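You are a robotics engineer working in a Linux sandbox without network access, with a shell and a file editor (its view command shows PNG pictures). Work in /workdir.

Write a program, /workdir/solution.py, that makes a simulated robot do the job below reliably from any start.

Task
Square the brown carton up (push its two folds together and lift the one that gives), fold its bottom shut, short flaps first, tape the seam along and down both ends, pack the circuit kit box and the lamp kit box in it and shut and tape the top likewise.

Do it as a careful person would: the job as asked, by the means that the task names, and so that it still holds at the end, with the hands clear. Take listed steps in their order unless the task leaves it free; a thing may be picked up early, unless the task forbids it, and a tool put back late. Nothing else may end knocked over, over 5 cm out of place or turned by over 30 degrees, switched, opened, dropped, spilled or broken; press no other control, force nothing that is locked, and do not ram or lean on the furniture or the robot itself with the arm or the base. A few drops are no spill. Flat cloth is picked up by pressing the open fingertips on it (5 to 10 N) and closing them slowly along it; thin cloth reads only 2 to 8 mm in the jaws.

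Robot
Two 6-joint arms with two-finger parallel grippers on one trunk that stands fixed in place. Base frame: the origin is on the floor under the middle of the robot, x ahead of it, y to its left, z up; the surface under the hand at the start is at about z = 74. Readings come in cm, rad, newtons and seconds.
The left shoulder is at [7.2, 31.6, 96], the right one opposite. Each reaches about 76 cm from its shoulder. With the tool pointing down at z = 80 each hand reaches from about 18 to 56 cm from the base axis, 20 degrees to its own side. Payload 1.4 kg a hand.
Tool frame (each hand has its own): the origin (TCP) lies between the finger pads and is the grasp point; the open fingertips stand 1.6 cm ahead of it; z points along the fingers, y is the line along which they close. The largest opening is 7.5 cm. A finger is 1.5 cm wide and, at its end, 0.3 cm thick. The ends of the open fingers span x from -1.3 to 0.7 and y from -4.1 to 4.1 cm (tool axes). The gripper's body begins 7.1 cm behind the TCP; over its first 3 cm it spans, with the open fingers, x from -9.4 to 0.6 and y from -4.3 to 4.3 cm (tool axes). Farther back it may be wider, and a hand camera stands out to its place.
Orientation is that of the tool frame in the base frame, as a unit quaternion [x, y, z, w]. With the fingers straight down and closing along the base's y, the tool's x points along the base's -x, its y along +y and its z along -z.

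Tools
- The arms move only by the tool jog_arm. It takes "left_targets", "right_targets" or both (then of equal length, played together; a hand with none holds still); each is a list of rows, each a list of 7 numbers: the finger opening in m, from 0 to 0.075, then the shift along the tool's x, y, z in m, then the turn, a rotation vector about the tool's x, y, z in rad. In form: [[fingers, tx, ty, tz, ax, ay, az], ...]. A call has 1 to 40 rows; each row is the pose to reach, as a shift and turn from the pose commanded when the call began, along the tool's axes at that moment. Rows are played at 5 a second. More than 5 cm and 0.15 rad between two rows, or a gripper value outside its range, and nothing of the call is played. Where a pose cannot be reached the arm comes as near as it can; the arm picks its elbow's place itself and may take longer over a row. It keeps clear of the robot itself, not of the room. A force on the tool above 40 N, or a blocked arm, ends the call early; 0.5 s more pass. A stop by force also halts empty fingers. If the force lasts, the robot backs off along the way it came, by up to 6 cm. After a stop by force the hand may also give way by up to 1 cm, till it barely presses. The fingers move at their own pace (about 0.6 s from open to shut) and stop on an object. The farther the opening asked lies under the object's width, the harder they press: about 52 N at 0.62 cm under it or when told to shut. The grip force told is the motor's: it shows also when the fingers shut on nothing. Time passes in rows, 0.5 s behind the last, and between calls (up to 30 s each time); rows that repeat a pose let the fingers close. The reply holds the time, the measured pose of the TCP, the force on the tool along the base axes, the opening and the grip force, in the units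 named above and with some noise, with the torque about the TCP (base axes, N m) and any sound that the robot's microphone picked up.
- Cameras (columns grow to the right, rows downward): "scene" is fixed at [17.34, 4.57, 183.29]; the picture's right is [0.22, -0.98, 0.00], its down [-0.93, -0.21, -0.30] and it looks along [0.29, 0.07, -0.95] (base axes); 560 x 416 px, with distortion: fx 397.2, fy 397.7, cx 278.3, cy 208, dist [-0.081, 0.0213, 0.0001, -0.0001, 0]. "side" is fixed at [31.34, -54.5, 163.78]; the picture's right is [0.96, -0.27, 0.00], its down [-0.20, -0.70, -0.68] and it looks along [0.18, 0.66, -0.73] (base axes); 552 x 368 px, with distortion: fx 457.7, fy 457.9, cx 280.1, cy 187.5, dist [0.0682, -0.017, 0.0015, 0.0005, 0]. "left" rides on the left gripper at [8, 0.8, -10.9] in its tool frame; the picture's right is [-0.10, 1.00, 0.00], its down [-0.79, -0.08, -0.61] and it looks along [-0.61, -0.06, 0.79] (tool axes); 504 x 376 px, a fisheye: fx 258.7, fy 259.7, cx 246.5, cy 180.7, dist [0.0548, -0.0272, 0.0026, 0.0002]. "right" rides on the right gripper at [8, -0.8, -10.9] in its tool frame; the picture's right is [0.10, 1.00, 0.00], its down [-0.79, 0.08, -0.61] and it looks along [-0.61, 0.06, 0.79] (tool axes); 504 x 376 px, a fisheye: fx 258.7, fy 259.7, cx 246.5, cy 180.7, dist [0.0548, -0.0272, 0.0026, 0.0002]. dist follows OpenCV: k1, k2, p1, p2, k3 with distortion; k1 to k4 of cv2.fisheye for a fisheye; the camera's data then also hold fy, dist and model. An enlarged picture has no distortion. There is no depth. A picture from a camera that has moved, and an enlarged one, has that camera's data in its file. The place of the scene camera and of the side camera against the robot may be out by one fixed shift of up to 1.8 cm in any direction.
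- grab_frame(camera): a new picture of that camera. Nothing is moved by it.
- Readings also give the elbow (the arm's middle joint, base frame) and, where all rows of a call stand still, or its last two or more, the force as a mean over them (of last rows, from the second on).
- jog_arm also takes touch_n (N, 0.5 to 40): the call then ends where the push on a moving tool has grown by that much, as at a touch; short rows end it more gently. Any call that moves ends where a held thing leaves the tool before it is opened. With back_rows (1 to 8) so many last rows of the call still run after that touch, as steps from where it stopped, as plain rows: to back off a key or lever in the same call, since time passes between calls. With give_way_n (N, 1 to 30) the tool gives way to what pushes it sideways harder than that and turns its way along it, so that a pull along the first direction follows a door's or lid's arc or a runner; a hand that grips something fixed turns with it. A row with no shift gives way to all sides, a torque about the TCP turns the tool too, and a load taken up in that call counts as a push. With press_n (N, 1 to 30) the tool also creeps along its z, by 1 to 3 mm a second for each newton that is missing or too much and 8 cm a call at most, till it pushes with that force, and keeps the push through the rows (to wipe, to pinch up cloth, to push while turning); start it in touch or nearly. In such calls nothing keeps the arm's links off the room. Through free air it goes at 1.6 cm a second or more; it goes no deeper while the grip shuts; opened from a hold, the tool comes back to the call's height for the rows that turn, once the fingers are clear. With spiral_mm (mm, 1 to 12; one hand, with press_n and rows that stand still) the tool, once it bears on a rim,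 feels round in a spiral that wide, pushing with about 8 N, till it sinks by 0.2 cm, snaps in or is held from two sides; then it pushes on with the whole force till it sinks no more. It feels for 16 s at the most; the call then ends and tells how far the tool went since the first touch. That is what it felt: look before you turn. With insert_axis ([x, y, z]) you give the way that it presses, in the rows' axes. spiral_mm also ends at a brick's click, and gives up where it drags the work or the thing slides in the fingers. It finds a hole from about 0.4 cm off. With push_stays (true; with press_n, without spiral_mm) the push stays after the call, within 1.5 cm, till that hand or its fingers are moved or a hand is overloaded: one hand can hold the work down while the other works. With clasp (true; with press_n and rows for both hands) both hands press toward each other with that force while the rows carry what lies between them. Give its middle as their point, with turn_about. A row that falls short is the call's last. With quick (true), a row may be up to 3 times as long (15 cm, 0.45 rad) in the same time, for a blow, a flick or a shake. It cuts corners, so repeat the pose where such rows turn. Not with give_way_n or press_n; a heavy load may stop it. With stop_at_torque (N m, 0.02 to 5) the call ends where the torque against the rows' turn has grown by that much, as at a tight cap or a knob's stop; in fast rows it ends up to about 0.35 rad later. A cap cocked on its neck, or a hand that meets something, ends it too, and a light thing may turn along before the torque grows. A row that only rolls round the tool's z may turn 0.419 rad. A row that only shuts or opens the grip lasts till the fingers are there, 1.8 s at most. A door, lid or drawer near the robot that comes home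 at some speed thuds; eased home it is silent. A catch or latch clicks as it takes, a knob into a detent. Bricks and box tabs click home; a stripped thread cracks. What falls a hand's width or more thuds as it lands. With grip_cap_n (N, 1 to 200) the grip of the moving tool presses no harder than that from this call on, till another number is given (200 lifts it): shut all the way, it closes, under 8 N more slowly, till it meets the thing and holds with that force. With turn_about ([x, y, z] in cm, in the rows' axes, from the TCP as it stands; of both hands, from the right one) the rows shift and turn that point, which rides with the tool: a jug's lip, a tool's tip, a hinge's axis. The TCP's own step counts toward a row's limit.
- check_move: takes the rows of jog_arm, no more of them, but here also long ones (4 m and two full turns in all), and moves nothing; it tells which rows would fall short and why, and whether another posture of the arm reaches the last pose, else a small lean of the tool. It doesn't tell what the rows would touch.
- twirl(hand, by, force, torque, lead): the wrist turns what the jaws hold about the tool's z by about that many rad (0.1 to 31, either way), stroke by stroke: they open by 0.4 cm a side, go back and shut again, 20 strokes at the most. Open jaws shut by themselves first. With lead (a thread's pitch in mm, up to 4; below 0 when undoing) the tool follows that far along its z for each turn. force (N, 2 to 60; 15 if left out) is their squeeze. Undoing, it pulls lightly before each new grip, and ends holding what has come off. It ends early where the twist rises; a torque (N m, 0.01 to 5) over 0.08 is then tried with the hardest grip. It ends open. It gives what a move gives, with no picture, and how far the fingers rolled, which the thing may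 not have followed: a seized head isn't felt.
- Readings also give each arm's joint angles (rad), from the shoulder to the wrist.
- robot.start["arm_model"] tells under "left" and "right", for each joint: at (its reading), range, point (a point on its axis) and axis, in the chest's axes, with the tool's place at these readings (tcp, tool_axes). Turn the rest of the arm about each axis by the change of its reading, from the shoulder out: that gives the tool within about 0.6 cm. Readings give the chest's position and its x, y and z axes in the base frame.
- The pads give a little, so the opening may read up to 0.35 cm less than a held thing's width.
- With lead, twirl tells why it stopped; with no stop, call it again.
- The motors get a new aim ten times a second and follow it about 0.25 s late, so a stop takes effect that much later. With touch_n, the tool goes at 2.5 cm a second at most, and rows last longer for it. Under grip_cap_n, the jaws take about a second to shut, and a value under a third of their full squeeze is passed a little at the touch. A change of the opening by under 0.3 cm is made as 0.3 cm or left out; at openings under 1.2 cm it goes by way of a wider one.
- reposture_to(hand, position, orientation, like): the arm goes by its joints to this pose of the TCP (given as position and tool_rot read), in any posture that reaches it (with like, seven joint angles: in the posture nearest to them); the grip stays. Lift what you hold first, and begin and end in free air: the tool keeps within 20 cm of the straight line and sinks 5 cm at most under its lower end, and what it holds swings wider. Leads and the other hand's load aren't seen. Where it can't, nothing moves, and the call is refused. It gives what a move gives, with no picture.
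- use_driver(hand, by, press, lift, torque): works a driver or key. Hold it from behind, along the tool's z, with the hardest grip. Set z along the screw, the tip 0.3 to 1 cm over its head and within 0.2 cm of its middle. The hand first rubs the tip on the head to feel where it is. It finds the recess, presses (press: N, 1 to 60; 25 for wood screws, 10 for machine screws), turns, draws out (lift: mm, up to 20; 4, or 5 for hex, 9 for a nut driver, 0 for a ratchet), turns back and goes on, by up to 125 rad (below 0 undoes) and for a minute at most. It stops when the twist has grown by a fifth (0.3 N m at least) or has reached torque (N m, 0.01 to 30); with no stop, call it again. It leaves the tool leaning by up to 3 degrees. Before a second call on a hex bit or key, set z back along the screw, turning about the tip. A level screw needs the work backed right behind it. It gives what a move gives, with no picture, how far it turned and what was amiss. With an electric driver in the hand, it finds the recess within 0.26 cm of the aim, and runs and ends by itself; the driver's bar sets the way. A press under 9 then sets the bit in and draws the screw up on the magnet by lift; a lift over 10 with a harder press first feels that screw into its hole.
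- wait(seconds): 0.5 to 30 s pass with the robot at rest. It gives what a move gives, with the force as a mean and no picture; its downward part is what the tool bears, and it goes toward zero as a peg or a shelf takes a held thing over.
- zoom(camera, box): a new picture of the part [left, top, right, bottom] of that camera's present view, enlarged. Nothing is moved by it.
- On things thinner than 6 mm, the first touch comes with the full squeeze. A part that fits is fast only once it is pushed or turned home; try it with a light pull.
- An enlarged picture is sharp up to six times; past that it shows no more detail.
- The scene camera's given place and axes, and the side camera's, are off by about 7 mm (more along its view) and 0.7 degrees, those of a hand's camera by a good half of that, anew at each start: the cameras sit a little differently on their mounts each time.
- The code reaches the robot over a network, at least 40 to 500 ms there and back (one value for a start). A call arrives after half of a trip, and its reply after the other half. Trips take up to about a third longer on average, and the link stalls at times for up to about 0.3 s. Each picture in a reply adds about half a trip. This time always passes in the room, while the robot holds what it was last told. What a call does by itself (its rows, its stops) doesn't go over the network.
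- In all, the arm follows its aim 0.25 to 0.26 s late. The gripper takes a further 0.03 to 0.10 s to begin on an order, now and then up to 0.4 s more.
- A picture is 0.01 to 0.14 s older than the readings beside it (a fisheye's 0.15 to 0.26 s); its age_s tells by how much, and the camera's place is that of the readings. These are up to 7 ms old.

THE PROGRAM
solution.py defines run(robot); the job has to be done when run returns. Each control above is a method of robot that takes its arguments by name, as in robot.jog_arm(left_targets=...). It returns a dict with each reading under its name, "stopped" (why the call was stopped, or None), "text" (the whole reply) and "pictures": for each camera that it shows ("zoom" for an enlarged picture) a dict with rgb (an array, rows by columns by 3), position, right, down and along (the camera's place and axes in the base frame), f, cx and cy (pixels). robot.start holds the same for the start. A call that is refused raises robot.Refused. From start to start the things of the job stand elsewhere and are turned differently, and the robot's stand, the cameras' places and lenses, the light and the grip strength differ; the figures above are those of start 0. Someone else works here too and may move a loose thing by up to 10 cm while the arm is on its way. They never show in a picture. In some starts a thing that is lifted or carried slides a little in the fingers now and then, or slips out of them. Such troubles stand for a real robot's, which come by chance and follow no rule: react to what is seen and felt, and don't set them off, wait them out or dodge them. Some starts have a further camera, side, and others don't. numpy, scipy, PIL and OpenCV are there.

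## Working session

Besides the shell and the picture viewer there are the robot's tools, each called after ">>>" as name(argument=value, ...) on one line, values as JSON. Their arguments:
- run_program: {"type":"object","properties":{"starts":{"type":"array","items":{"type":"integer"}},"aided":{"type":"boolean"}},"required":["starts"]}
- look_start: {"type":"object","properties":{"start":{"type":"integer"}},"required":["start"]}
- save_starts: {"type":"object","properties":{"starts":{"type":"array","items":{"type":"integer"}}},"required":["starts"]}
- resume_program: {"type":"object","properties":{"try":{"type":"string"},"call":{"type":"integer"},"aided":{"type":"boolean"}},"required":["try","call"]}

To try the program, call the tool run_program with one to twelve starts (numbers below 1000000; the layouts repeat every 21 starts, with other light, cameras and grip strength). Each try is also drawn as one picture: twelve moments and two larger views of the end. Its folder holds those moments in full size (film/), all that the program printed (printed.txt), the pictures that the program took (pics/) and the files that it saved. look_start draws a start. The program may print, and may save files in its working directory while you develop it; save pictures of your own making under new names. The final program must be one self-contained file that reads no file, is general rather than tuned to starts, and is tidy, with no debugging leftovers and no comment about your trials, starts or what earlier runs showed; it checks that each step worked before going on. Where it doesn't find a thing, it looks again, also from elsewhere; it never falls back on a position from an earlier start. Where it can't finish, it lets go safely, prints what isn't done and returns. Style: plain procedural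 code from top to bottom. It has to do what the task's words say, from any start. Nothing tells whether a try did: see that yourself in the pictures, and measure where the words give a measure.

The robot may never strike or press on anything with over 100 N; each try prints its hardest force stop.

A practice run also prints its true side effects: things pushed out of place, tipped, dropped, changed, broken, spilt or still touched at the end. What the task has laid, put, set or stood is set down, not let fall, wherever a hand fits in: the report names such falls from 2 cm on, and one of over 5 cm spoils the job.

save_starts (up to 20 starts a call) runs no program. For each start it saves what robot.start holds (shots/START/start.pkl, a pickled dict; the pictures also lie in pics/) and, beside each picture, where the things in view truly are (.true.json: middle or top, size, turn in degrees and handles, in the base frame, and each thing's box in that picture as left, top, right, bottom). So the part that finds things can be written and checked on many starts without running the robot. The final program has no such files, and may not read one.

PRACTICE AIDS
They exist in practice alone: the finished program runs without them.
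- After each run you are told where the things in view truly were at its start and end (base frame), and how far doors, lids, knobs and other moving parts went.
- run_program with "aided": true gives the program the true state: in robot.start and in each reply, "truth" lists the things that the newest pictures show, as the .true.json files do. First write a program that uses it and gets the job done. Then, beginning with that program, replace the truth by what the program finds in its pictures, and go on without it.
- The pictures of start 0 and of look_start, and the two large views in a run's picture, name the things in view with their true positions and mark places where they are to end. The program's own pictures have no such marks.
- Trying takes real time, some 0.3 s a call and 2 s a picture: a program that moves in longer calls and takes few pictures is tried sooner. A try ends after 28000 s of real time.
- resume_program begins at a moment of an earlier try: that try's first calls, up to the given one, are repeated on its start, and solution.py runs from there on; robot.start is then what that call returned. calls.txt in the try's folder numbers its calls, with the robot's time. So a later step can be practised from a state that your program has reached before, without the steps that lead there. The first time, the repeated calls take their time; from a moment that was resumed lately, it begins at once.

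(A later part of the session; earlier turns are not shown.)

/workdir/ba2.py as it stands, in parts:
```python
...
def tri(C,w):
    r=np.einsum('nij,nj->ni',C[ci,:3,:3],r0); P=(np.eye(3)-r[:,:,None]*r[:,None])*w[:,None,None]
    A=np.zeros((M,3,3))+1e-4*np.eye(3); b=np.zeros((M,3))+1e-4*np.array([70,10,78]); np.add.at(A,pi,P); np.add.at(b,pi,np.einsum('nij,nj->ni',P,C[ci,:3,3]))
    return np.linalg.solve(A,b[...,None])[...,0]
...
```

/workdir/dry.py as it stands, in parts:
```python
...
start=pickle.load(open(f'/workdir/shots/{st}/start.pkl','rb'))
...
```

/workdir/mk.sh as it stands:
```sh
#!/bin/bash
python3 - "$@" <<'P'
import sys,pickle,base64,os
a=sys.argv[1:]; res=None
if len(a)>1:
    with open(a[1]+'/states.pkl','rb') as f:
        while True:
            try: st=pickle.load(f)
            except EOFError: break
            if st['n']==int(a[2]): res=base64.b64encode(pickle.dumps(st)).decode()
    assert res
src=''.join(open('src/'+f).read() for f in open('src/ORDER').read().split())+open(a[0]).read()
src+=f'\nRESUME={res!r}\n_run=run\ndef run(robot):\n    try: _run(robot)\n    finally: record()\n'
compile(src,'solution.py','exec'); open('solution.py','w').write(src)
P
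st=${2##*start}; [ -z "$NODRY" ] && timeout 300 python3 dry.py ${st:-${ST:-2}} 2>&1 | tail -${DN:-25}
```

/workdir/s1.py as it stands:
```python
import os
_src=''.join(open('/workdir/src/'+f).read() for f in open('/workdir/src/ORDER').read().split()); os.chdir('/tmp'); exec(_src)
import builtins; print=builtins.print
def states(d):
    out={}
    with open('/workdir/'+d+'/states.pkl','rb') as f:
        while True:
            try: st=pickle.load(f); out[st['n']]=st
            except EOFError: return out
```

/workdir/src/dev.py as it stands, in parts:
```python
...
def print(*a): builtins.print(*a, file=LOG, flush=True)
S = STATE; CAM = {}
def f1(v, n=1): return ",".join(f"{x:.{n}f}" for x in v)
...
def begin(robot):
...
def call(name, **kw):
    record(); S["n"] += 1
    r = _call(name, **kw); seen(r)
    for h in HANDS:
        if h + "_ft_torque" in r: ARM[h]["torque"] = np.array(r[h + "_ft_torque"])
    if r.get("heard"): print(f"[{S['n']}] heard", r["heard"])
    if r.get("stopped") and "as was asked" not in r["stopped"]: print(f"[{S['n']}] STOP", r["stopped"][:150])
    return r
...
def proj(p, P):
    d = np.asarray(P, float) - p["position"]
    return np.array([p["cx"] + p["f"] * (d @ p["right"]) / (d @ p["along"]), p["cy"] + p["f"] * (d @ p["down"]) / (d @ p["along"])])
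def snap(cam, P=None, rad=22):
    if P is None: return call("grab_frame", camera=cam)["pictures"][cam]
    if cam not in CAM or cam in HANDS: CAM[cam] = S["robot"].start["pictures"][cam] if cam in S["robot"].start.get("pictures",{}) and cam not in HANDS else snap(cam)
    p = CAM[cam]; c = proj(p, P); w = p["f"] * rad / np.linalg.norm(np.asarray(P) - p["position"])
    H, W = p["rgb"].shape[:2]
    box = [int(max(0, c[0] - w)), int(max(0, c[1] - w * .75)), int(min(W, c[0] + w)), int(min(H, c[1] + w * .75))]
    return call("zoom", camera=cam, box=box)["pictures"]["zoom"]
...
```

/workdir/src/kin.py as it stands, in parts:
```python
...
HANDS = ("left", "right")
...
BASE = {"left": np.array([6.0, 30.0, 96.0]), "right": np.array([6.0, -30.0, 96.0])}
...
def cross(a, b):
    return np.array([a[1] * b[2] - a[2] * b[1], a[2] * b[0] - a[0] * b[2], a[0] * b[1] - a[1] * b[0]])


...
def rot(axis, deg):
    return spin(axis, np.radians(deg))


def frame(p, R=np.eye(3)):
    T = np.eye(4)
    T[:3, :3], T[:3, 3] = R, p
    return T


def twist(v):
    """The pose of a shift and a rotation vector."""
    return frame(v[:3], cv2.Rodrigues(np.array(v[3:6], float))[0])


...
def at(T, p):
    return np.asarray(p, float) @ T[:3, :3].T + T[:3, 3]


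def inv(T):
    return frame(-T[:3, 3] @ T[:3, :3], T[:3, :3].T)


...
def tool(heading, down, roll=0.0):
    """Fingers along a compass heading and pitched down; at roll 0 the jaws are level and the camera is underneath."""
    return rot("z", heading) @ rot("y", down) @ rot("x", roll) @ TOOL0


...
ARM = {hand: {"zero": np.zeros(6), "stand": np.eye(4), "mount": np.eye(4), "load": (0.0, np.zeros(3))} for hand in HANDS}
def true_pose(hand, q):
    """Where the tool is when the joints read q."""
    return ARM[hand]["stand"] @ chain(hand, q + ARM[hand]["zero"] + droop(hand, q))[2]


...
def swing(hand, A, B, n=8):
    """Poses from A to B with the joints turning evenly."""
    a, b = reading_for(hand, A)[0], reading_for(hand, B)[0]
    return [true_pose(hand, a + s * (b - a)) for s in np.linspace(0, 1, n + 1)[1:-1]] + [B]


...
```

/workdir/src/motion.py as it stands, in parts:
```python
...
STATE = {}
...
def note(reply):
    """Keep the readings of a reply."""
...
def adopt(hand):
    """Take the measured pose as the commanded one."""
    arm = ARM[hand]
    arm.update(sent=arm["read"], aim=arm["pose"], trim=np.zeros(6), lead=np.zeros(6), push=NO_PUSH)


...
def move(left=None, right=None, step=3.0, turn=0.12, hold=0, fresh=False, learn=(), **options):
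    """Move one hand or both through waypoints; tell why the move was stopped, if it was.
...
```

```bash
cd /workdir
python3 -c "import cv2,scipy;print(cv2.__version__,scipy.__version__)"
cat > src/sight.py <<'P'


# ---------------------------------------------------------------- seeing

MOUNT = {camera: np.eye(4) for camera in ("left", "right", "scene")}
TINT = {}
GREEN = np.array([-0.21, -0.145])
WIDE = np.array([[400.0, 0, 560], [0, 400, 340], [0, 0, 1]])
PARK = (24, 48, 99, 0, 85, 0)
VIEWS = [(50, 10, 90, -10, 80, -40), (40, 15, 90, -50, 20, -90), (25, 10, 90, -20, 60, -60), (45, 15, 90, -90, 30, -90),
         (55, 40, 90, -50, 40, 10), (55, 15, 100, -30, 70, 90), (40, 25, 95, 10, 20, 90)]


def mirrored(hand, x, y, z, heading, down, roll):
    """A pose that is written for the left hand, for either hand."""
    side = 1 if hand == "left" else -1
    return frame([x, side * y, z], tool(side * heading, down, side * roll))


def lens(shot):
    return np.array([[shot["f"], 0, shot["cx"]], [0, shot.get("fy", shot["f"]), shot["cy"]], [0, 0, 1]])


def given_pose(shot):
    return frame(shot["position"], Rotation.from_matrix(np.column_stack([shot["right"], shot["down"], shot["along"]])).as_matrix())


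def eye(picture):
    """Where the camera of a picture truly stood."""
    camera = picture["camera"]
    carrier = true_pose(camera, picture["q"]) if camera in HANDS else np.eye(4)
    return carrier @ picture["seat"] @ MOUNT[camera]


def project(picture, points):
    p = at(inv(picture["eye"]), points) @ picture["lens"].T
    return p[..., :2] / np.maximum(p[..., 2:], 1.0)


def look(camera="scene", centre=None, reach=25.0):
    """A new picture without distortion: of a hand's camera, of the whole scene, or of the scene round a point."""
    if camera in HANDS:
        shot = call("grab_frame", camera=camera)["pictures"][camera]
        rgb = cv2.fisheye.undistortImage(shot["rgb"], lens(shot), np.array(shot["dist"], float), Knew=WIDE, new_size=(1120, 700))
        picture = {"rgb": rgb, "lens": WIDE, "seat": inv(ARM[camera]["read"]) @ given_pose(shot), "q": ARM[camera]["q"]}
    else:
        whole = STATE["robot"].start["pictures"]["scene"]
        box = size = np.array([0, 0, *whole["rgb"].shape[1::-1]])
        if centre is not None:
            middle = project({"eye": given_pose(whole), "lens": lens(whole)}, centre)
            half = whole["f"] * reach / np.linalg.norm(centre - whole["position"])
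            middle = np.clip(middle, half / 2, size[2:] - half / 2)
            box = np.clip(np.r_[middle - half, middle + half], 0, np.tile(size[2:], 2))
        shot = call("zoom", camera=camera, box=[int(b) for b in box])["pictures"]["zoom"]
        picture = {"rgb": shot["rgb"], "lens": lens(shot), "seat": given_pose(shot)}
    picture["camera"] = camera
    picture["eye"] = eye(picture)
    return picture


def chroma(picture, blur=1.0):
    """The logarithms of red and of blue over green, at every pixel."""
    logs = np.log(cv2.GaussianBlur(picture["rgb"].astype(np.float32), (0, 0), blur) + 4)
    return logs[..., ::2] - logs[..., 1:2]


def learn_tints(pictures):
    """Each camera's colour cast, from how it shows the green table."""
    for camera in MOUNT:
        colours = np.vstack([chroma(p, 2)[::4, ::4][p["rgb"][::4, ::4, 1] > 45] for p in pictures if p["camera"] == camera])
        TINT[camera] = np.median(colours[colours[:, 0] < np.percentile(colours[:, 0], 8) + 0.06], axis=0) - GREEN


# ---------------------------------------------------------------- calibrating

def features(picture):
    """Rays to the distinct points of a picture, and their descriptors."""
    keys, words = cv2.SIFT_create(2000, contrastThreshold=0.015).detectAndCompute(cv2.cvtColor(picture["rgb"], cv2.COLOR_RGB2GRAY), None)
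    if len(keys) < 2:
        return np.ones((2, 3)), np.zeros((2, 128), np.float32)
    rays = np.array([[k.pt[0] - 0.25, k.pt[1] - 0.25, 1] for k in keys]) @ np.linalg.inv(picture["lens"]).T
    return rays, np.sqrt(words / words.sum(1, keepdims=True))


def tracks(pictures):
    """Sightings of points that three pictures or more share: the picture, the point and the ray of each."""
    rays, words = zip(*map(features, pictures))
    first = np.cumsum([0] + [len(r) for r in rays])
    links = []
    for i, j in itertools.combinations(range(len(pictures)), 2):
        if pictures[i]["camera"] == pictures[j]["camera"] == "scene":
            continue
        alike = words[i] @ words[j].T
        best, two = alike.argmax(1), np.partition(alike, -2, axis=1)[:, -2:]
        a = np.flatnonzero((1 - two[:, 1] < 0.6 * (1 - two[:, 0])) & (alike.argmax(0)[best] == np.arange(len(best))))
        if len(a) >= 12:
            fits = cv2.findEssentialMat(rays[i][a, :2], rays[j][best[a], :2], np.eye(3), cv2.USAC_ACCURATE, 0.999, 0.003)[1]
            if fits is not None and np.count_nonzero(fits) >= 12:
                links += [(first[i] + k, first[j] + best[k]) for k in a[fits.ravel() > 0]]
    links = np.array(links, int).reshape(-1, 2)
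    graph = sparse.coo_matrix((np.ones(len(links)), links.T), shape=(first[-1], first[-1]))
    point = sparse.csgraph.connected_components(graph, directed=False)[1]
    view = np.repeat(np.arange(len(pictures)), np.diff(first))
    count = np.bincount(point)
    keep = ((count >= 3) & (count == np.bincount(np.unique([point, view], axis=1)[0])))[point]
    rays = np.vstack(rays)[keep]
    return view[keep], np.unique(point[keep], return_inverse=True)[1], rays / np.linalg.norm(rays, axis=1, keepdims=True)


def eyes_with(errors, pictures):
    """Put a set of errors into the model (per arm: joints, stand, camera; the scene camera; per picture) and give the cameras' poses."""
    for hand, e in zip(HANDS, errors[:36].reshape(2, 3, 6)):
        ARM[hand].update(zero=e[0].copy(), stand=frame(BASE[hand]) @ twist(e[1]) @ frame(-BASE[hand]))
        MOUNT[hand] = twist(e[2])
    MOUNT["scene"] = twist(errors[36:42])
    return np.array([eye(p) @ twist(e) for p, e in zip(pictures, errors[42:].reshape(-1, 6))])


def adjust(pictures):
    """Fit the errors of the arms and cameras to the points that the pictures share; give those points and the sightings per picture."""
    view, point, ray = tracks(pictures)
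    if not len(view):
        return np.zeros((0, 3)), np.zeros(len(pictures))
    spread = np.r_[np.tile([0.045] * 6 + [0.5, 0.5, 0.3, 0.007, 0.007, 0.002] + [0.3] * 3 + [0.008] * 3, 2), [1.3] * 3 + [0.014] * 3,
                   np.ravel([[0.07] * 3 + [0.002] * 3 if p["camera"] in HANDS else [1e-3] * 3 + [2e-4] * 3 for p in pictures])]
    errors = np.zeros(len(spread))
    eyes = eyes_with(errors, pictures)
    across = np.eye(3) - np.einsum("nij,nj,nkl,nl->nik", eyes[view, :3, :3], ray, eyes[view, :3, :3], ray)
    A, b = np.tile(1e-3 * np.eye(3), (point.max() + 1, 1, 1)), np.tile([0.06, 0, 0.08], (point.max() + 1, 1))
    np.add.at(A, point, across)
    np.add.at(b, point, np.einsum("nij,nj->ni", across, eyes[view, :3, 3]))
    X = np.linalg.solve(A, b[..., None])[..., 0]
    for n in range(32):
        if n % 8 == 0:
            moved = [eyes_with(errors + 1e-4 * d, pictures) for d in np.eye(len(errors))]
            effect = np.array([np.c_[M[:, :3, 3] - eyes[:, :3, 3], Rotation.from_matrix(M[:, :3, :3] @ eyes[:, :3, :3].swapaxes(1, 2)).as_rotvec()].ravel()
                               for M in moved]).T / 1e-4
        seen = np.einsum("nij,nj->ni", eyes[view, :3, :3], ray)
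        to = X[point] - eyes[view, :3, 3]
        far = np.linalg.norm(to, axis=1)[:, None]
        off = to / far - seen
        scale = max(0.002, 0.08 * 0.75 ** n)
        weight = (2 / np.hypot(scale, np.linalg.norm(off, axis=1)))[:, None, None]
        by_point = weight * (np.eye(3) - np.einsum("ni,nj->nij", to / far, to / far)) / far[..., None]
        by_eye = np.concatenate([-by_point, weight * np.cross(np.eye(3), seen[:, None])], axis=2)
        P, E = (sparse.bsr_matrix((J, index, np.arange(len(J) + 1)), shape=(3 * len(J), J.shape[2] * size))
                for J, index, size in ((by_point, point, len(X)), (by_eye, view, len(eyes))))
        V = np.tile(1e-2 * np.eye(3), (len(X), 1, 1))
        np.add.at(V, point, by_point.swapaxes(1, 2) @ by_point)
        free = sparse.bsr_matrix((np.linalg.inv(V), np.arange(len(X)), np.arange(len(X) + 1))) @ P.T
        rest = (weight[:, 0] * off).ravel()
        H = (E.T @ E - (E.T @ P) @ (free @ E)).toarray()
        g = E.T @ (rest - P @ (free @ rest))
        change = -np.linalg.solve(effect.T @ H @ effect + np.diag(spread ** -2), effect.T @ g + errors / spread ** 2)
        X -= (free @ (rest + E @ (effect @ change))).reshape(-1, 3)
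        errors += change
        eyes = eyes_with(errors, pictures)
    good = np.linalg.norm(off, axis=1) < 0.003
    STATE["errors"] = errors
    return X[np.bincount(point, good) >= 3], np.bincount(view, good, len(pictures))
P
sed -i '1,5c\import itertools\nimport re\n\nimport cv2\nimport numpy as np\nimport scipy.sparse.csgraph\nfrom scipy import sparse\nfrom scipy.spatial.transform import Rotation\n' src/kin.py; head -12 src/kin.py; echo "kin.py motion.py sight.py dev.py steps.py" > src/ORDER
cat > e43.py <<'P'
def park():
    move(**{h:[(T,0) for T in swing(h,ARM[h]['aim'],mirrored(h,*PARK))] for h in HANDS},step=4.5,turn=.14,fresh=True)
def run(robot):
    begin(robot)
    for h in HANDS: ARM[h].update(zero=np.zeros(6),stand=np.eye(4))
    note(robot.start)
    for h in HANDS: adopt(h)
    park(); pics=[look()]+[look('scene',np.array(c),24) for c in ((78,8,84),(48,-6,75),(52,30,78),(68,-32,80))]
    for pair in zip(VIEWS,VIEWS[::-1]):
        move(**{h:swing(h,ARM[h]['aim'],mirrored(h,*v),6) for h,v in zip(HANDS,pair)},step=4.5,turn=.14,hold=2)
        pics+=[look(h) for h in HANDS]
    park()
    pickle.dump((pics,S['truth']),open('calib.pkl','wb'))
P
./mk.sh e43.py
```

```text
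4.12.0 1.16.1
import itertools
import re

import cv2
import numpy as np
import scipy.sparse.csgraph
from scipy import sparse
from scipy.spatial.transform import Rotation


# All lengths are in cm. Poses are 4 x 4 matrices in the base frame.
HANDS = ("left", "right")
dry ok, calls to 28
```

>>> run_program(starts=[2,8,14,5], aided=true)

```text
start 2: the program ran to its end; ended at 37 s after 28 calls; force stops 0; side effects: none; picture: runs/068_start2/film.png
truly, at the start (base frame, cm): brown carton middle [48.0, 4.7, 74.2], turned -104.0 degrees; circuit kit box middle [49.1, 32.3, 77.2], turned 18.0 degrees; brown carton inside top [43.6, 5.8, 81.8], turned -104.0 degrees; lamp kit box middle [45.8, 46.6, 77.2], turned -130.0 degrees; red tape gun middle [54.0, -29.7, 76.9], turned 16.0 degrees; brown carton right bottom flap middle [35.2, -11.1, 74.4], turned to -0.0 degrees (shut 90.0, open 0.0); brown carton right wall middle [43.4, -13.2, 74.4], turned to 2.0 degrees (shut 90.0, open 0.0); brown carton back bottom flap middle [35.7, -7.6, 75.1], turned to 0.0 degrees (shut 90.0, open 0.0); brown carton back wall middle [44.3, -9.8, 75.1], turned to 178.0 degrees (shut 90.0, open 0.0); brown carton back top flap middle [52.9, -12.0, 75.1], turned to 0.0 degrees (shut 90.0, open 0.0); scrap tray middle [56.5, -63.0, 75.5], turned -90.0 degrees
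truly, at the end (base frame, cm): brown carton middle [48.0, 4.7, 74.2], turned -104.0 degrees; circuit kit box middle [49.1, 32.3, 77.2], turned 18.0 degrees; brown carton inside top [43.6, 5.8, 81.8], turned -104.0 degrees; lamp kit box middle [45.8, 46.6, 77.2], turned -130.0 degrees; scrap tray middle [56.5, -63.0, 75.5], turned -90.0 degrees; red tape gun middle [54.0, -29.7, 76.9], turned 16.0 degrees
truly, parts that move: brown carton right bottom flap turns from 90 (shut) to 0 (open) degrees: -0 at the start, -0 to -0 on the way, -0 at the end; brown carton right wall turns from 90 (shut) to 0 (open) degrees: 2 at the start, 2 to 2 on the way, 2 at the end; brown carton back bottom flap turns from 90 (shut) to 0 (open) degrees: 0 at the start, 0 to 0 on the way, 0 at the end; brown carton back wall turns from 90 (shut) to 0 (open) degrees: 178 at the start, 178 to 178 on the way, 178 at the end; brown carton back top flap turns from 90 (shut) to 0 (open) degrees: 0 at the start, 0 to 0 on the way, 0 at the end; brown carton left wall turns from 90 (shut) to 0 (open) degrees: 2 at the start, 2 to 2 on the way, 2 at the end; brown carton left top flap turns from 90 (shut) to 0 (open) degrees: 0 at the start, 0 to 0 on the way, 0 at the end; brown carton left bottom flap turns from 90 (shut) to 0 (open) degrees: 0 at the start, 0 to 0 on the way, 0 at the end

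start 8: the program ran to its end; ended at 45 s after 28 calls; force stops 0; side effects: none; picture: runs/068_start8/film.png
truly, at the start (base frame, cm): brown carton middle [47.9, 15.3, 74.2], turned -24.0 degrees; circuit kit box middle [43.7, 34.5, 77.2], turned -5.0 degrees; brown carton inside top [46.1, 11.2, 81.8], turned -24.0 degrees; lamp kit box middle [50.2, 45.1, 77.2], turned -23.0 degrees; brown carton left bottom flap middle [41.2, 9.0, 74.8], turned to 0.0 degrees (shut 90.0, open 0.0); brown carton front bottom flap middle [44.3, 7.2, 74.2], turned to 0.0 degrees (shut 90.0, open 0.0); brown carton left wall middle [44.7, 16.7, 74.8], turned to 2.0 degrees (shut 90.0, open 0.0); brown carton back bottom flap middle [57.9, 1.0, 75.1], turned to 0.0 degrees (shut 90.0, open 0.0); brown carton left top flap middle [48.2, 24.5, 74.8], turned to 0.0 degrees (shut 90.0, open 0.0); brown carton front top flap middle [51.6, 23.4, 74.2], turned to 0.0 degrees (shut 90.0, open 0.0); brown carton right bottom flap middle [61.3, -0.1, 74.4], turned to -0.0 degrees (shut 90.0, open 0.0); red tape gun middle [53.6, -20.3, 76.9], turned -6.0 degrees; brown carton back wall middle [61.6, 9.1, 75.1], turned to 178.0 degrees (shut 90.0, open 0.0)
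truly, at the end (base frame, cm): brown carton middle [47.9, 15.3, 74.2], turned -24.0 degrees; circuit kit box middle [43.7, 34.5, 77.2], turned -5.0 degrees; brown carton inside top [46.1, 11.2, 81.8], turned -24.0 degrees; lamp kit box middle [50.2, 45.1, 77.2], turned -23.0 degrees; scrap tray middle [56.5, -58.0, 75.5], turned -90.0 degrees; brown carton left top flap middle [48.2, 24.5, 74.8], turned to 0.0 degrees (shut 90.0, open 0.0); buzzer middle [56.5, -77.0, 89.2], turned -90.0 degrees; red tier middle [56.5, -77.0, 86.6], turned -90.0 degrees
truly, parts that move: brown carton left bottom flap turns from 90 (shut) to 0 (open) degrees: 0 at the start, 0 to 0 on the way, 0 at the end; brown carton front bottom flap turns from 90 (shut) to 0 (open) degrees: 0 at the start, 0 to 0 on the way, 0 at the end; brown carton left wall turns from 90 (shut) to 0 (open) degrees: 2 at the start, 2 to 2 on the way, 2 at the end; brown carton back bottom flap turns from 90 (shut) to 0 (open) degrees: 0 at the start, 0 to 0 on the way, 0 at the end; brown carton left top flap turns from 90 (shut) to 0 (open) degrees: 0 at the start, 0 to 0 on the way, 0 at the end; brown carton front top flap turns from 90 (shut) to 0 (open) degrees: 0 at the start, 0 to 0 on the way, 0 at the end; brown carton right bottom flap turns from 90 (shut) to 0 (open) degrees: -0 at the start, -0 to -0 on the way, -0 at the end; brown carton back wall turns from 90 (shut) to 0 (open) degrees: 178 at the start, 178 to 178 on the way, 178 at the end

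start 14: the program ran to its end; ended at 36 s after 28 calls; force stops 0; side effects: none; picture: runs/068_start14/film.png
truly, at the start (base frame, cm): brown carton middle [53.0, -17.0, 74.2], turned -114.0 degrees; circuit kit box middle [65.9, 0.2, 77.2], turned -42.0 degrees; brown carton inside top [48.9, -15.2, 81.8], turned -114.0 degrees; lamp kit box middle [78.3, 13.1, 77.2], turned -180.0 degrees; brown carton back bottom flap middle [38.8, -27.2, 75.1], turned to 0.0 degrees (shut 90.0, open 0.0); brown carton right bottom flap middle [37.7, -30.6, 74.4], turned to -0.0 degrees (shut 90.0, open 0.0); brown carton front bottom flap middle [44.8, -13.5, 74.2], turned to 0.0 degrees (shut 90.0, open 0.0); brown carton left bottom flap middle [46.6, -10.4, 74.8], turned to 0.0 degrees (shut 90.0, open 0.0); brown carton back wall middle [46.9, -30.8, 75.1], turned to 178.0 degrees (shut 90.0, open 0.0); brown carton left wall middle [54.4, -13.8, 74.8], turned to 2.0 degrees (shut 90.0, open 0.0); brown carton back top flap middle [55.1, -34.3, 75.1], turned to 0.0 degrees (shut 90.0, open 0.0); brown carton front top flap middle [61.1, -20.6, 74.2], turned to 0.0 degrees (shut 90.0, open 0.0); red tape gun middle [36.8, -47.4, 76.9], turned -24.0 degrees; brown carton left top flap middle [62.2, -17.3, 74.8], turned to 0.0 degrees (shut 90.0, open 0.0)
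truly, at the end (base frame, cm): brown carton middle [53.0, -17.0, 74.2], turned -114.0 degrees; circuit kit box middle [65.9, 0.2, 77.2], turned -42.0 degrees; brown carton inside top [48.9, -15.2, 81.8], turned -114.0 degrees; lamp kit box middle [78.3, 13.1, 77.2], turned -180.0 degrees; red tape gun middle [36.8, -47.4, 76.9], turned -24.0 degrees; brown carton right bottom flap middle [37.7, -30.6, 74.4], turned to -0.0 degrees (shut 90.0, open 0.0); brown carton back bottom flap middle [38.8, -27.2, 75.1], turned to 0.0 degrees (shut 90.0, open 0.0); scrap tray middle [9.5, -70.4, 75.5], turned -135.0 degrees; brown carton back wall middle [46.9, -30.8, 75.1], turned to 178.0 degrees (shut 90.0, open 0.0); brown carton back top flap middle [55.1, -34.3, 75.1], turned to 0.0 degrees (shut 90.0, open 0.0)
truly, parts that move: brown carton back bottom flap turns from 90 (shut) to 0 (open) degrees: 0 at the start, 0 to 0 on the way, 0 at the end; brown carton right bottom flap turns from 90 (shut) to 0 (open) degrees: -0 at the start, -0 to -0 on the way, -0 at the end; brown carton front bottom flap turns from 90 (shut) to 0 (open) degrees: 0 at the start, 0 to 0 on the way, 0 at the end; brown carton left bottom flap turns from 90 (shut) to 0 (open) degrees: 0 at the start, 0 to 0 on the way, 0 at the end; brown carton back wall turns from 90 (shut) to 0 (open) degrees: 178 at the start, 178 to 178 on the way, 178 at the end; brown carton left wall turns from 90 (shut) to 0 (open) degrees: 2 at the start, 2 to 2 on the way, 2 at the end; brown carton back top flap turns from 90 (shut) to 0 (open) degrees: 0 at the start, 0 to 0 on the way, 0 at the end; brown carton front top flap turns from 90 (shut) to 0 (open) degrees: 0 at the start, 0 to 0 on the way, 0 at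 the end

start 5: the program ran to its end; ended at 46 s after 28 calls; force stops 0; side effects: none; picture: runs/068_start5/film.png
truly, at the start (base frame, cm): circuit kit box middle [50.2, 19.4, 77.2], turned 28.0 degrees; brown carton inside top [44.3, 0.8, 81.8], turned -100.0 degrees; lamp kit box middle [59.8, 35.2, 77.2], turned 144.0 degrees; brown carton right bottom flap middle [37.0, -16.7, 74.4], turned to -0.0 degrees (shut 90.0, open 0.0); red tape gun middle [54.3, -36.6, 76.9], turned 35.0 degrees; brown carton right wall middle [45.3, -18.2, 74.4], turned to 2.0 degrees (shut 90.0, open 0.0); brown carton back bottom flap middle [37.2, -13.1, 75.1], turned to 0.0 degrees (shut 90.0, open 0.0); brown carton back wall middle [46.0, -14.7, 75.1], turned to 178.0 degrees (shut 90.0, open 0.0); brown carton right top flap middle [53.7, -19.7, 74.4], turned to -0.0 degrees (shut 90.0, open 0.0); brown carton back top flap middle [54.7, -16.3, 75.1], turned to 0.0 degrees (shut 90.0, open 0.0)
truly, at the end (base frame, cm): circuit kit box middle [50.2, 19.4, 77.2], turned 28.0 degrees; brown carton inside top [44.3, 0.8, 81.8], turned -100.0 degrees; lamp kit box middle [59.8, 35.2, 77.2], turned 144.0 degrees; red tape gun middle [54.3, -36.6, 76.9], turned 35.0 degrees; brown carton right bottom flap middle [37.0, -16.7, 74.4], turned to -0.0 degrees (shut 90.0, open 0.0); brown carton right wall middle [45.3, -18.2, 74.4], turned to 2.0 degrees (shut 90.0, open 0.0); brown carton back bottom flap middle [37.2, -13.1, 75.1], turned to 0.0 degrees (shut 90.0, open 0.0)
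truly, parts that move: brown carton right bottom flap turns from 90 (shut) to 0 (open) degrees: -0 at the start, -0 to -0 on the way, -0 at the end; brown carton right wall turns from 90 (shut) to 0 (open) degrees: 2 at the start, 2 to 2 on the way, 2 at the end; brown carton back bottom flap turns from 90 (shut) to 0 (open) degrees: 0 at the start, 0 to 0 on the way, 0 at the end; brown carton back wall turns from 90 (shut) to 0 (open) degrees: 178 at the start, 178 to 178 on the way, 178 at the end; brown carton right top flap turns from 90 (shut) to 0 (open) degrees: -0 at the start, -0 to -0 on the way, -0 at the end; brown carton back top flap turns from 90 (shut) to 0 (open) degrees: 0 at the start, 0 to 0 on the way, 0 at the end; brown carton left wall turns from 90 (shut) to 0 (open) degrees: 2 at the start, 2 to 2 on the way, 2 at the end; brown carton left bottom flap turns from 90 (shut) to 0 (open) degrees: 0 at the start, 0 to 0 on the way, 0 at the end
```

```bash
cd /workdir; ls -d runs/* | tail -4; cat > /tmp/t.py <<'P'
exec(open('/workdir/s1.py').read()); import glob
for d in sorted(glob.glob('/workdir/runs/*'))[-4:]:
    pics,truth=pickle.load(open(d+'/calib.pkl','rb')); t=time.time()
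    X,n=adjust(pics); e=STATE['errors']; print(d,round(time.time()-t,1),len(X),n.astype(int))
    for k in range(2):
        a=e[18*k:18*k+18]; print('  ',f1(np.degrees(a[:6]),2),'| stand',f1(a[6:9],2),f1(np.degrees(a[9:12]),2),'| cam',f1(a[12:15],2),f1(np.degrees(a[15:18]),2))
    print('   scene',f1(e[36:39],2),f1(np.degrees(e[39:42]),2),'per view',e[42:].reshape(-1,6)[5:].std(0).round(4))
    for nme in ('circuit kit box','lamp kit box'):
        t=truth[nme]; Q=at(inv(frame(t['centre'],rot('z',t['yaw']))),X); Q=Q[(abs(Q[:,0])<9)&(abs(Q[:,1])<2)&(abs(Q[:,2]-3.25)<.9)]
        print('  ',nme,len(Q),np.median(Q,0) if len(Q) else '')
    Q=X-truth['brown carton back wall']['centre']; Q=Q[(np.linalg.norm(Q[:,:2],axis=1)<9)&(abs(Q[:,2])<1.5)]; print('   print',len(Q),np.median(Q,0) if len(Q) else '')
P
python3 /tmp/t.py
```

```text
runs/068_start14
runs/068_start2
runs/068_start5
runs/068_start8
/workdir/runs/068_start14 10.0 142 [40 11  9  0 43 18 48 55 23 30 26 94 15 47 17 70 45  8 46]
   -0.31,1.02,-0.73,-1.27,-2.21,-2.86 | stand -0.25,0.64,-0.16 0.30,-0.60,-0.00 | cam -0.69,0.31,0.16 -0.48,0.33,0.60
   -0.74,-0.38,-0.26,0.65,0.36,3.10 | stand 0.20,-0.47,0.26 -0.01,0.20,-0.00 | cam 0.02,0.10,-0.50 -0.03,-0.00,0.11
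   scene -0.47,-0.39,2.26 -0.11,0.68,-0.30 per view [0.05 0.05 0.05 0.   0.   0.  ]
   circuit kit box 0 
   lamp kit box 0 
   print 20 [3.23 3.78 0.54]
/workdir/runs/068_start2 11.6 327 [ 55  98  39  12  13  90  49  66 116  81  13  13  96  49 167  82 184 127 144]
   -1.45,-0.10,-1.17,-4.19,1.39,-2.47 | stand -0.46,0.44,0.03 -0.02,0.12,-0.00 | cam 0.20,0.05,0.04 -0.04,0.46,0.14
   -0.78,-0.53,0.21,-2.40,0.61,3.30 | stand 0.26,-0.49,0.01 -0.08,-0.24,-0.00 | cam -0.01,0.20,-0.09 -0.26,-0.01,0.13
   scene -0.40,-0.97,0.90 0.22,-0.32,0.80 per view [0.04 0.05 0.04 0.   0.   0.  ]
   circuit kit box 2 [ 0.89 -0.85  3.23]
   lamp kit box 0 
   print 61 [ 1.84 -1.73  0.11]
/workdir/runs/068_start5 12.5 431 [126 152 131  69  90 120 114 155  77 149   2  45  82  39 111  75 146 146 140]
   -0.80,-0.19,-0.05,4.12,-0.88,0.40 | stand 0.06,0.04,0.08 -0.06,0.19,-0.00 | cam 0.03,-0.24,0.10 0.15,-0.04,-0.05
   -0.48,-0.34,0.49,5.24,-0.62,-2.63 | stand 0.09,-0.05,-0.06 -0.13,-0.15,-0.00 | cam -0.27,0.65,0.37 -0.53,-0.14,-0.06
   scene -0.56,0.97,0.03 -0.39,-0.55,0.03 per view [0.02 0.05 0.06 0.   0.   0.  ]
   circuit kit box 55 [-2.29  0.3   3.31]
   lamp kit box 0 
   print 101 [-1.52  0.12  0.33]
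/workdir/runs/068_start8 10.2 320 [ 69 101  20  19   0 129  61  87  72 102  27  34  21  72 169  89 130 147 132]
   -0.29,0.53,-0.28,-1.07,0.88,0.22 | stand -0.22,0.02,0.09 -0.01,-0.14,-0.00 | cam 0.29,0.07,-0.15 -0.09,-0.04,-0.19
   -0.31,0.27,0.43,-1.12,0.81,1.44 | stand -0.13,-0.10,-0.03 0.05,-0.43,-0.00 | cam 0.32,0.39,0.12 -0.63,0.19,-0.02
   scene -1.16,-1.42,1.83 -0.95,0.19,-0.50 per view [0.04 0.07 0.05 0.   0.   0.  ]
   circuit kit box 0 
   lamp kit box 0 
   print 38 [-3.47  2.76 -0.44]
```

```bash
cd /workdir && ls && cat src/ORDER && wc -l src/*.py && cat src/kin.py
```

```text
ba1.py
ba2.py
ba3.py
ba4.py
ba5.py
dry.py
e43.py
last.sh
lay.py
mk.sh
mont.py
old
pics
rect.py
runs
s1.py
sheet.py
shots
solution.py
src
start0
top.py
v
kin.py motion.py sight.py dev.py steps.py
  119 src/dev.py
  202 src/kin.py
  143 src/motion.py
  160 src/sight.py
   83 src/steps.py
  707 total
import itertools
import re

import cv2
import numpy as np
import scipy.sparse.csgraph
from scipy import sparse
from scipy.spatial.transform import Rotation


# All lengths are in cm. Poses are 4 x 4 matrices in the base frame.
HANDS = ("left", "right")
UP = np.array([0.0, 0.0, 1.0])
TABLE = 74.0
BASE = {"left": np.array([6.0, 30.0, 96.0]), "right": np.array([6.0, -30.0, 96.0])}
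WRIST = np.array([-4.4, 0.0, -16.63])
TOOL0 = np.array([[0.0, 0, 1], [0, 1, 0], [-1, 0, 0]])
LOW = np.array([-2.57, -1.53, 0.33, -1.53, -1.53, -2.05])
HIGH = np.array([2.57, 2.05, 3.045, 1.53, 1.53, 2.05])
STIFF = np.array([250.0, 350.0, 350.0, 17.0, 15.0, 15.0])
FLEX = np.radians([0.0, 0.04, 0.035, 0.3, 0.2, 2.5])


# ---------------------------------------------------------------- geometry

def unit(v):
    return np.asarray(v, float) / np.linalg.norm(v)


def cross(a, b):
    return np.array([a[1] * b[2] - a[2] * b[1], a[2] * b[0] - a[0] * b[2], a[0] * b[1] - a[1] * b[0]])


def spin(axis, rad):
    c, s = np.cos(rad), np.sin(rad)
    return np.array([[[1, 0, 0], [0, c, -s], [0, s, c]], [[c, 0, s], [0, 1, 0], [-s, 0, c]], [[c, -s, 0], [s, c, 0], [0, 0, 1]]]["xyz".index(axis)])


def rot(axis, deg):
    return spin(axis, np.radians(deg))


def frame(p, R=np.eye(3)):
    T = np.eye(4)
    T[:3, :3], T[:3, 3] = R, p
    return T


def twist(v):
    """The pose of a shift and a rotation vector."""
    return frame(v[:3], cv2.Rodrigues(np.array(v[3:6], float))[0])


def turn_of(R):
    return Rotation.from_matrix(R[:3, :3]).as_rotvec()


def at(T, p):
    return np.asarray(p, float) @ T[:3, :3].T + T[:3, 3]


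def inv(T):
    return frame(-T[:3, 3] @ T[:3, :3], T[:3, :3].T)


def blend(A, B, s):
    R = A[:3, :3] @ cv2.Rodrigues(s * turn_of(inv(A) @ B))[0]
    return frame(A[:3, 3] + s * (B[:3, 3] - A[:3, 3]), R)


def apart(A, B):
    cosine = (np.trace(A[:3, :3].T @ B[:3, :3]) - 1) / 2
    return np.linalg.norm(A[:3, 3] - B[:3, 3]), np.arccos(np.clip(cosine, -1, 1))


def tool(heading, down, roll=0.0):
    """Fingers along a compass heading and pitched down; at roll 0 the jaws are level and the camera is underneath."""
    return rot("z", heading) @ rot("y", down) @ rot("x", roll) @ TOOL0


def tip(point, R, spot=(-0.3, 0.0, 1.6)):
    """The tool pose that puts a spot of the tool (the fingertips if none is named) at a point."""
    return frame(np.asarray(point, float) - R @ spot, R)


# ---------------------------------------------------------------- arm model

def chain(hand, q):
    """Points on the six joint axes, the axes and the tool pose, for joint angles q."""
    R1 = spin("z", q[0])
    R2 = R1 @ spin("y", q[1])
    R3 = R2 @ spin("y", q[2] - np.pi / 2)
    R4 = R3 @ spin("y", q[3])
    R5 = R4 @ spin("z", q[4])
    R = R5 @ spin("x", q[5]) @ TOOL0
    shoulder = BASE[hand] + 2 * R1[:, 0]
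    elbow = shoulder + 26.4 * R2[:, 2]
    cuff = elbow + R3 @ [24.5, 0, 6]
    wrist = cuff + 7.4 * R4[:, 0]
    points = np.array([BASE[hand], shoulder, elbow, cuff, wrist, wrist])
    axes = np.array([UP, R1[:, 1], R1[:, 1], R1[:, 1], R4[:, 2], R5[:, 0]])
    return points, axes, frame(wrist - R @ WRIST, R)


def joints(hand, T):
    """Joint angles for a tool pose, and the reach to spare."""
    w = at(T, WRIST) - BASE[hand]
    a1 = np.arctan2(w[1], w[0])
    M = spin("z", -a1) @ T[:3, :3] @ TOOL0.T
    a5 = np.arcsin(np.clip(M[1, 0], -1, 1))
    pitch = np.arctan2(-M[2, 0], M[0, 0])
    a6 = np.arctan2(-M[1, 2], M[1, 1])
    r = np.hypot(w[0], w[1]) - 2.0 - 7.4 * np.cos(pitch)
    h = w[2] + 7.4 * np.sin(pitch)
    d = np.hypot(r, h)
    upper, fore = 26.4, np.hypot(24.5, 6.0)
    bend = np.arccos(np.clip((d * d - upper * upper - fore * fore) / (2 * upper * fore), -1, 1))
    a2 = np.arctan2(r, h) - np.arctan2(fore * np.sin(bend), upper + fore * np.cos(bend))
    a3 = bend + np.arctan2(6.0, 24.5)
    a4 = (pitch - (a2 + a3 - np.pi / 2) + np.pi) % (2 * np.pi) - np.pi
    return np.array([a1, a2, a3, a4, a5, a6]), upper + fore - d


def torques(points, axes, force, point):
    """Joint torques (N m) of a force (N) at a point."""
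    return np.einsum("ij,ij->i", axes, np.cross(point - points, force)) / 100


def droop(hand, q):
    """How far the arm's own weight bends each joint behind its reading."""
    P, A, T = chain(hand, q)
    masses = [((P[1] + P[2]) / 2, 1.2), ((P[2] + P[3]) / 2, 1.0), ((P[3] + P[4]) / 2, 0.45), (P[4] + 3 * A[5], 0.4), (at(T, [-4, 0, -9]), 0.7)]
    return FLEX * sum(torques(P, A, -9.8 * kg * UP, p) * (np.arange(6) <= link + 1) for link, (p, kg) in enumerate(masses))


ARM = {hand: {"zero": np.zeros(6), "stand": np.eye(4), "mount": np.eye(4), "load": (0.0, np.zeros(3))} for hand in HANDS}


def true_pose(hand, q):
    """Where the tool is when the joints read q."""
    return ARM[hand]["stand"] @ chain(hand, q + ARM[hand]["zero"] + droop(hand, q))[2]


def reading_for(hand, T):
    """What the joints read when the tool is at T, and the reach to spare."""
    q, spare = joints(hand, inv(ARM[hand]["stand"]) @ T)
    q = q - ARM[hand]["zero"]
    return q - droop(hand, q), spare


def margin(hand, T):
    """Room to the nearest joint limit in degrees; a centimetre of spare reach counts as 5."""
    q, spare = joints(hand, inv(ARM[hand]["stand"]) @ T)
    q = q - ARM[hand]["zero"]
    return min(np.degrees(min((q - LOW).min(), (HIGH - q).min())), 5 * spare)


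def swing(hand, A, B, n=8):
    """Poses from A to B with the joints turning evenly."""
    a, b = reading_for(hand, A)[0], reading_for(hand, B)[0]
    return [true_pose(hand, a + s * (b - a)) for s in np.linspace(0, 1, n + 1)[1:-1]] + [B]


def aside(hand, T, deg):
    """A pose swung about the arm's first joint."""
    return frame(BASE[hand], rot("z", deg)) @ frame(-BASE[hand]) @ T


def balls(hand, T, gap):
    """The hand, its camera and the forearm as rows of x, y, z and radius."""
    finger = [(-0.3, 1.0, 0.6), (-0.6, -0.5, 0.8), (-0.3, -2.5, 0.9), (-2.2, -2.5, 0.9), (-0.5, -5, 1.1), (-3, -5, 1.1),
              (-5, -5.5, 1.1), (-8.3, -7.3, 1.1), (-4.4, -7.3, 1.1), (-0.5, -7.3, 1.1)]
    side = 0.8 if hand == "left" else -0.8
    B = [[x, s * (gap / 2 + r - 0.4), z, r] for s in (-1, 1) for x, z, r in finger]
    B += [[x, y, -8.8, 1.5] for x in (-8, -4.4, -0.8) for y in (-2.9, 0, 2.9)]
    B += [[-4.4, 0, z, 3.2] for z in (-12, -16, -19.5)]
    B = np.array(B + [[2, side, -11.3, 0.7], [5, side, -11.3, 0.7], [8.6, side, -11.4, 1.7]])
    B[:, :3] = at(T, B[:, :3])
    P, A, _ = chain(hand, joints(hand, T)[0])
    arm = [[*(P[4] + 6 * A[4]), 3.5], [*P[3], 4.0]] + [[*(P[3] + s * (P[2] - P[3])), 3.8] for s in (0.25, 0.5, 0.75, 1)]
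    return np.vstack([B, arm])


def gap_to(B, box, half):
    """Distance from each ball to a box with that pose and those half sizes."""
    q = np.abs(at(inv(box), B[:, :3])) - half
    return np.linalg.norm(np.maximum(q, 0), axis=1) + np.minimum(q.max(1), 0) - B[:, 3]


def hand_gap(left, right, left_gap=0.0, right_gap=0.0):
    A, B = balls("left", left, left_gap), balls("right", right, right_gap)
    return (np.linalg.norm(A[:, None, :3] - B[None, :, :3], axis=2) - A[:, None, 3] - B[None, :, 3]).min()


BEAM = (frame([3, 0, 85]), np.array([13.5, 44, 4.5]))


def clear(hand, T, gap, boxes=()):
    """Room between an arm and the table, the robot's own beam and the given boxes."""
    B = balls(hand, T, gap)
    return min([(B[:, 2] - B[:, 3] - TABLE).min()] + [gap_to(B, *box).min() for box in [BEAM, *boxes]])
```

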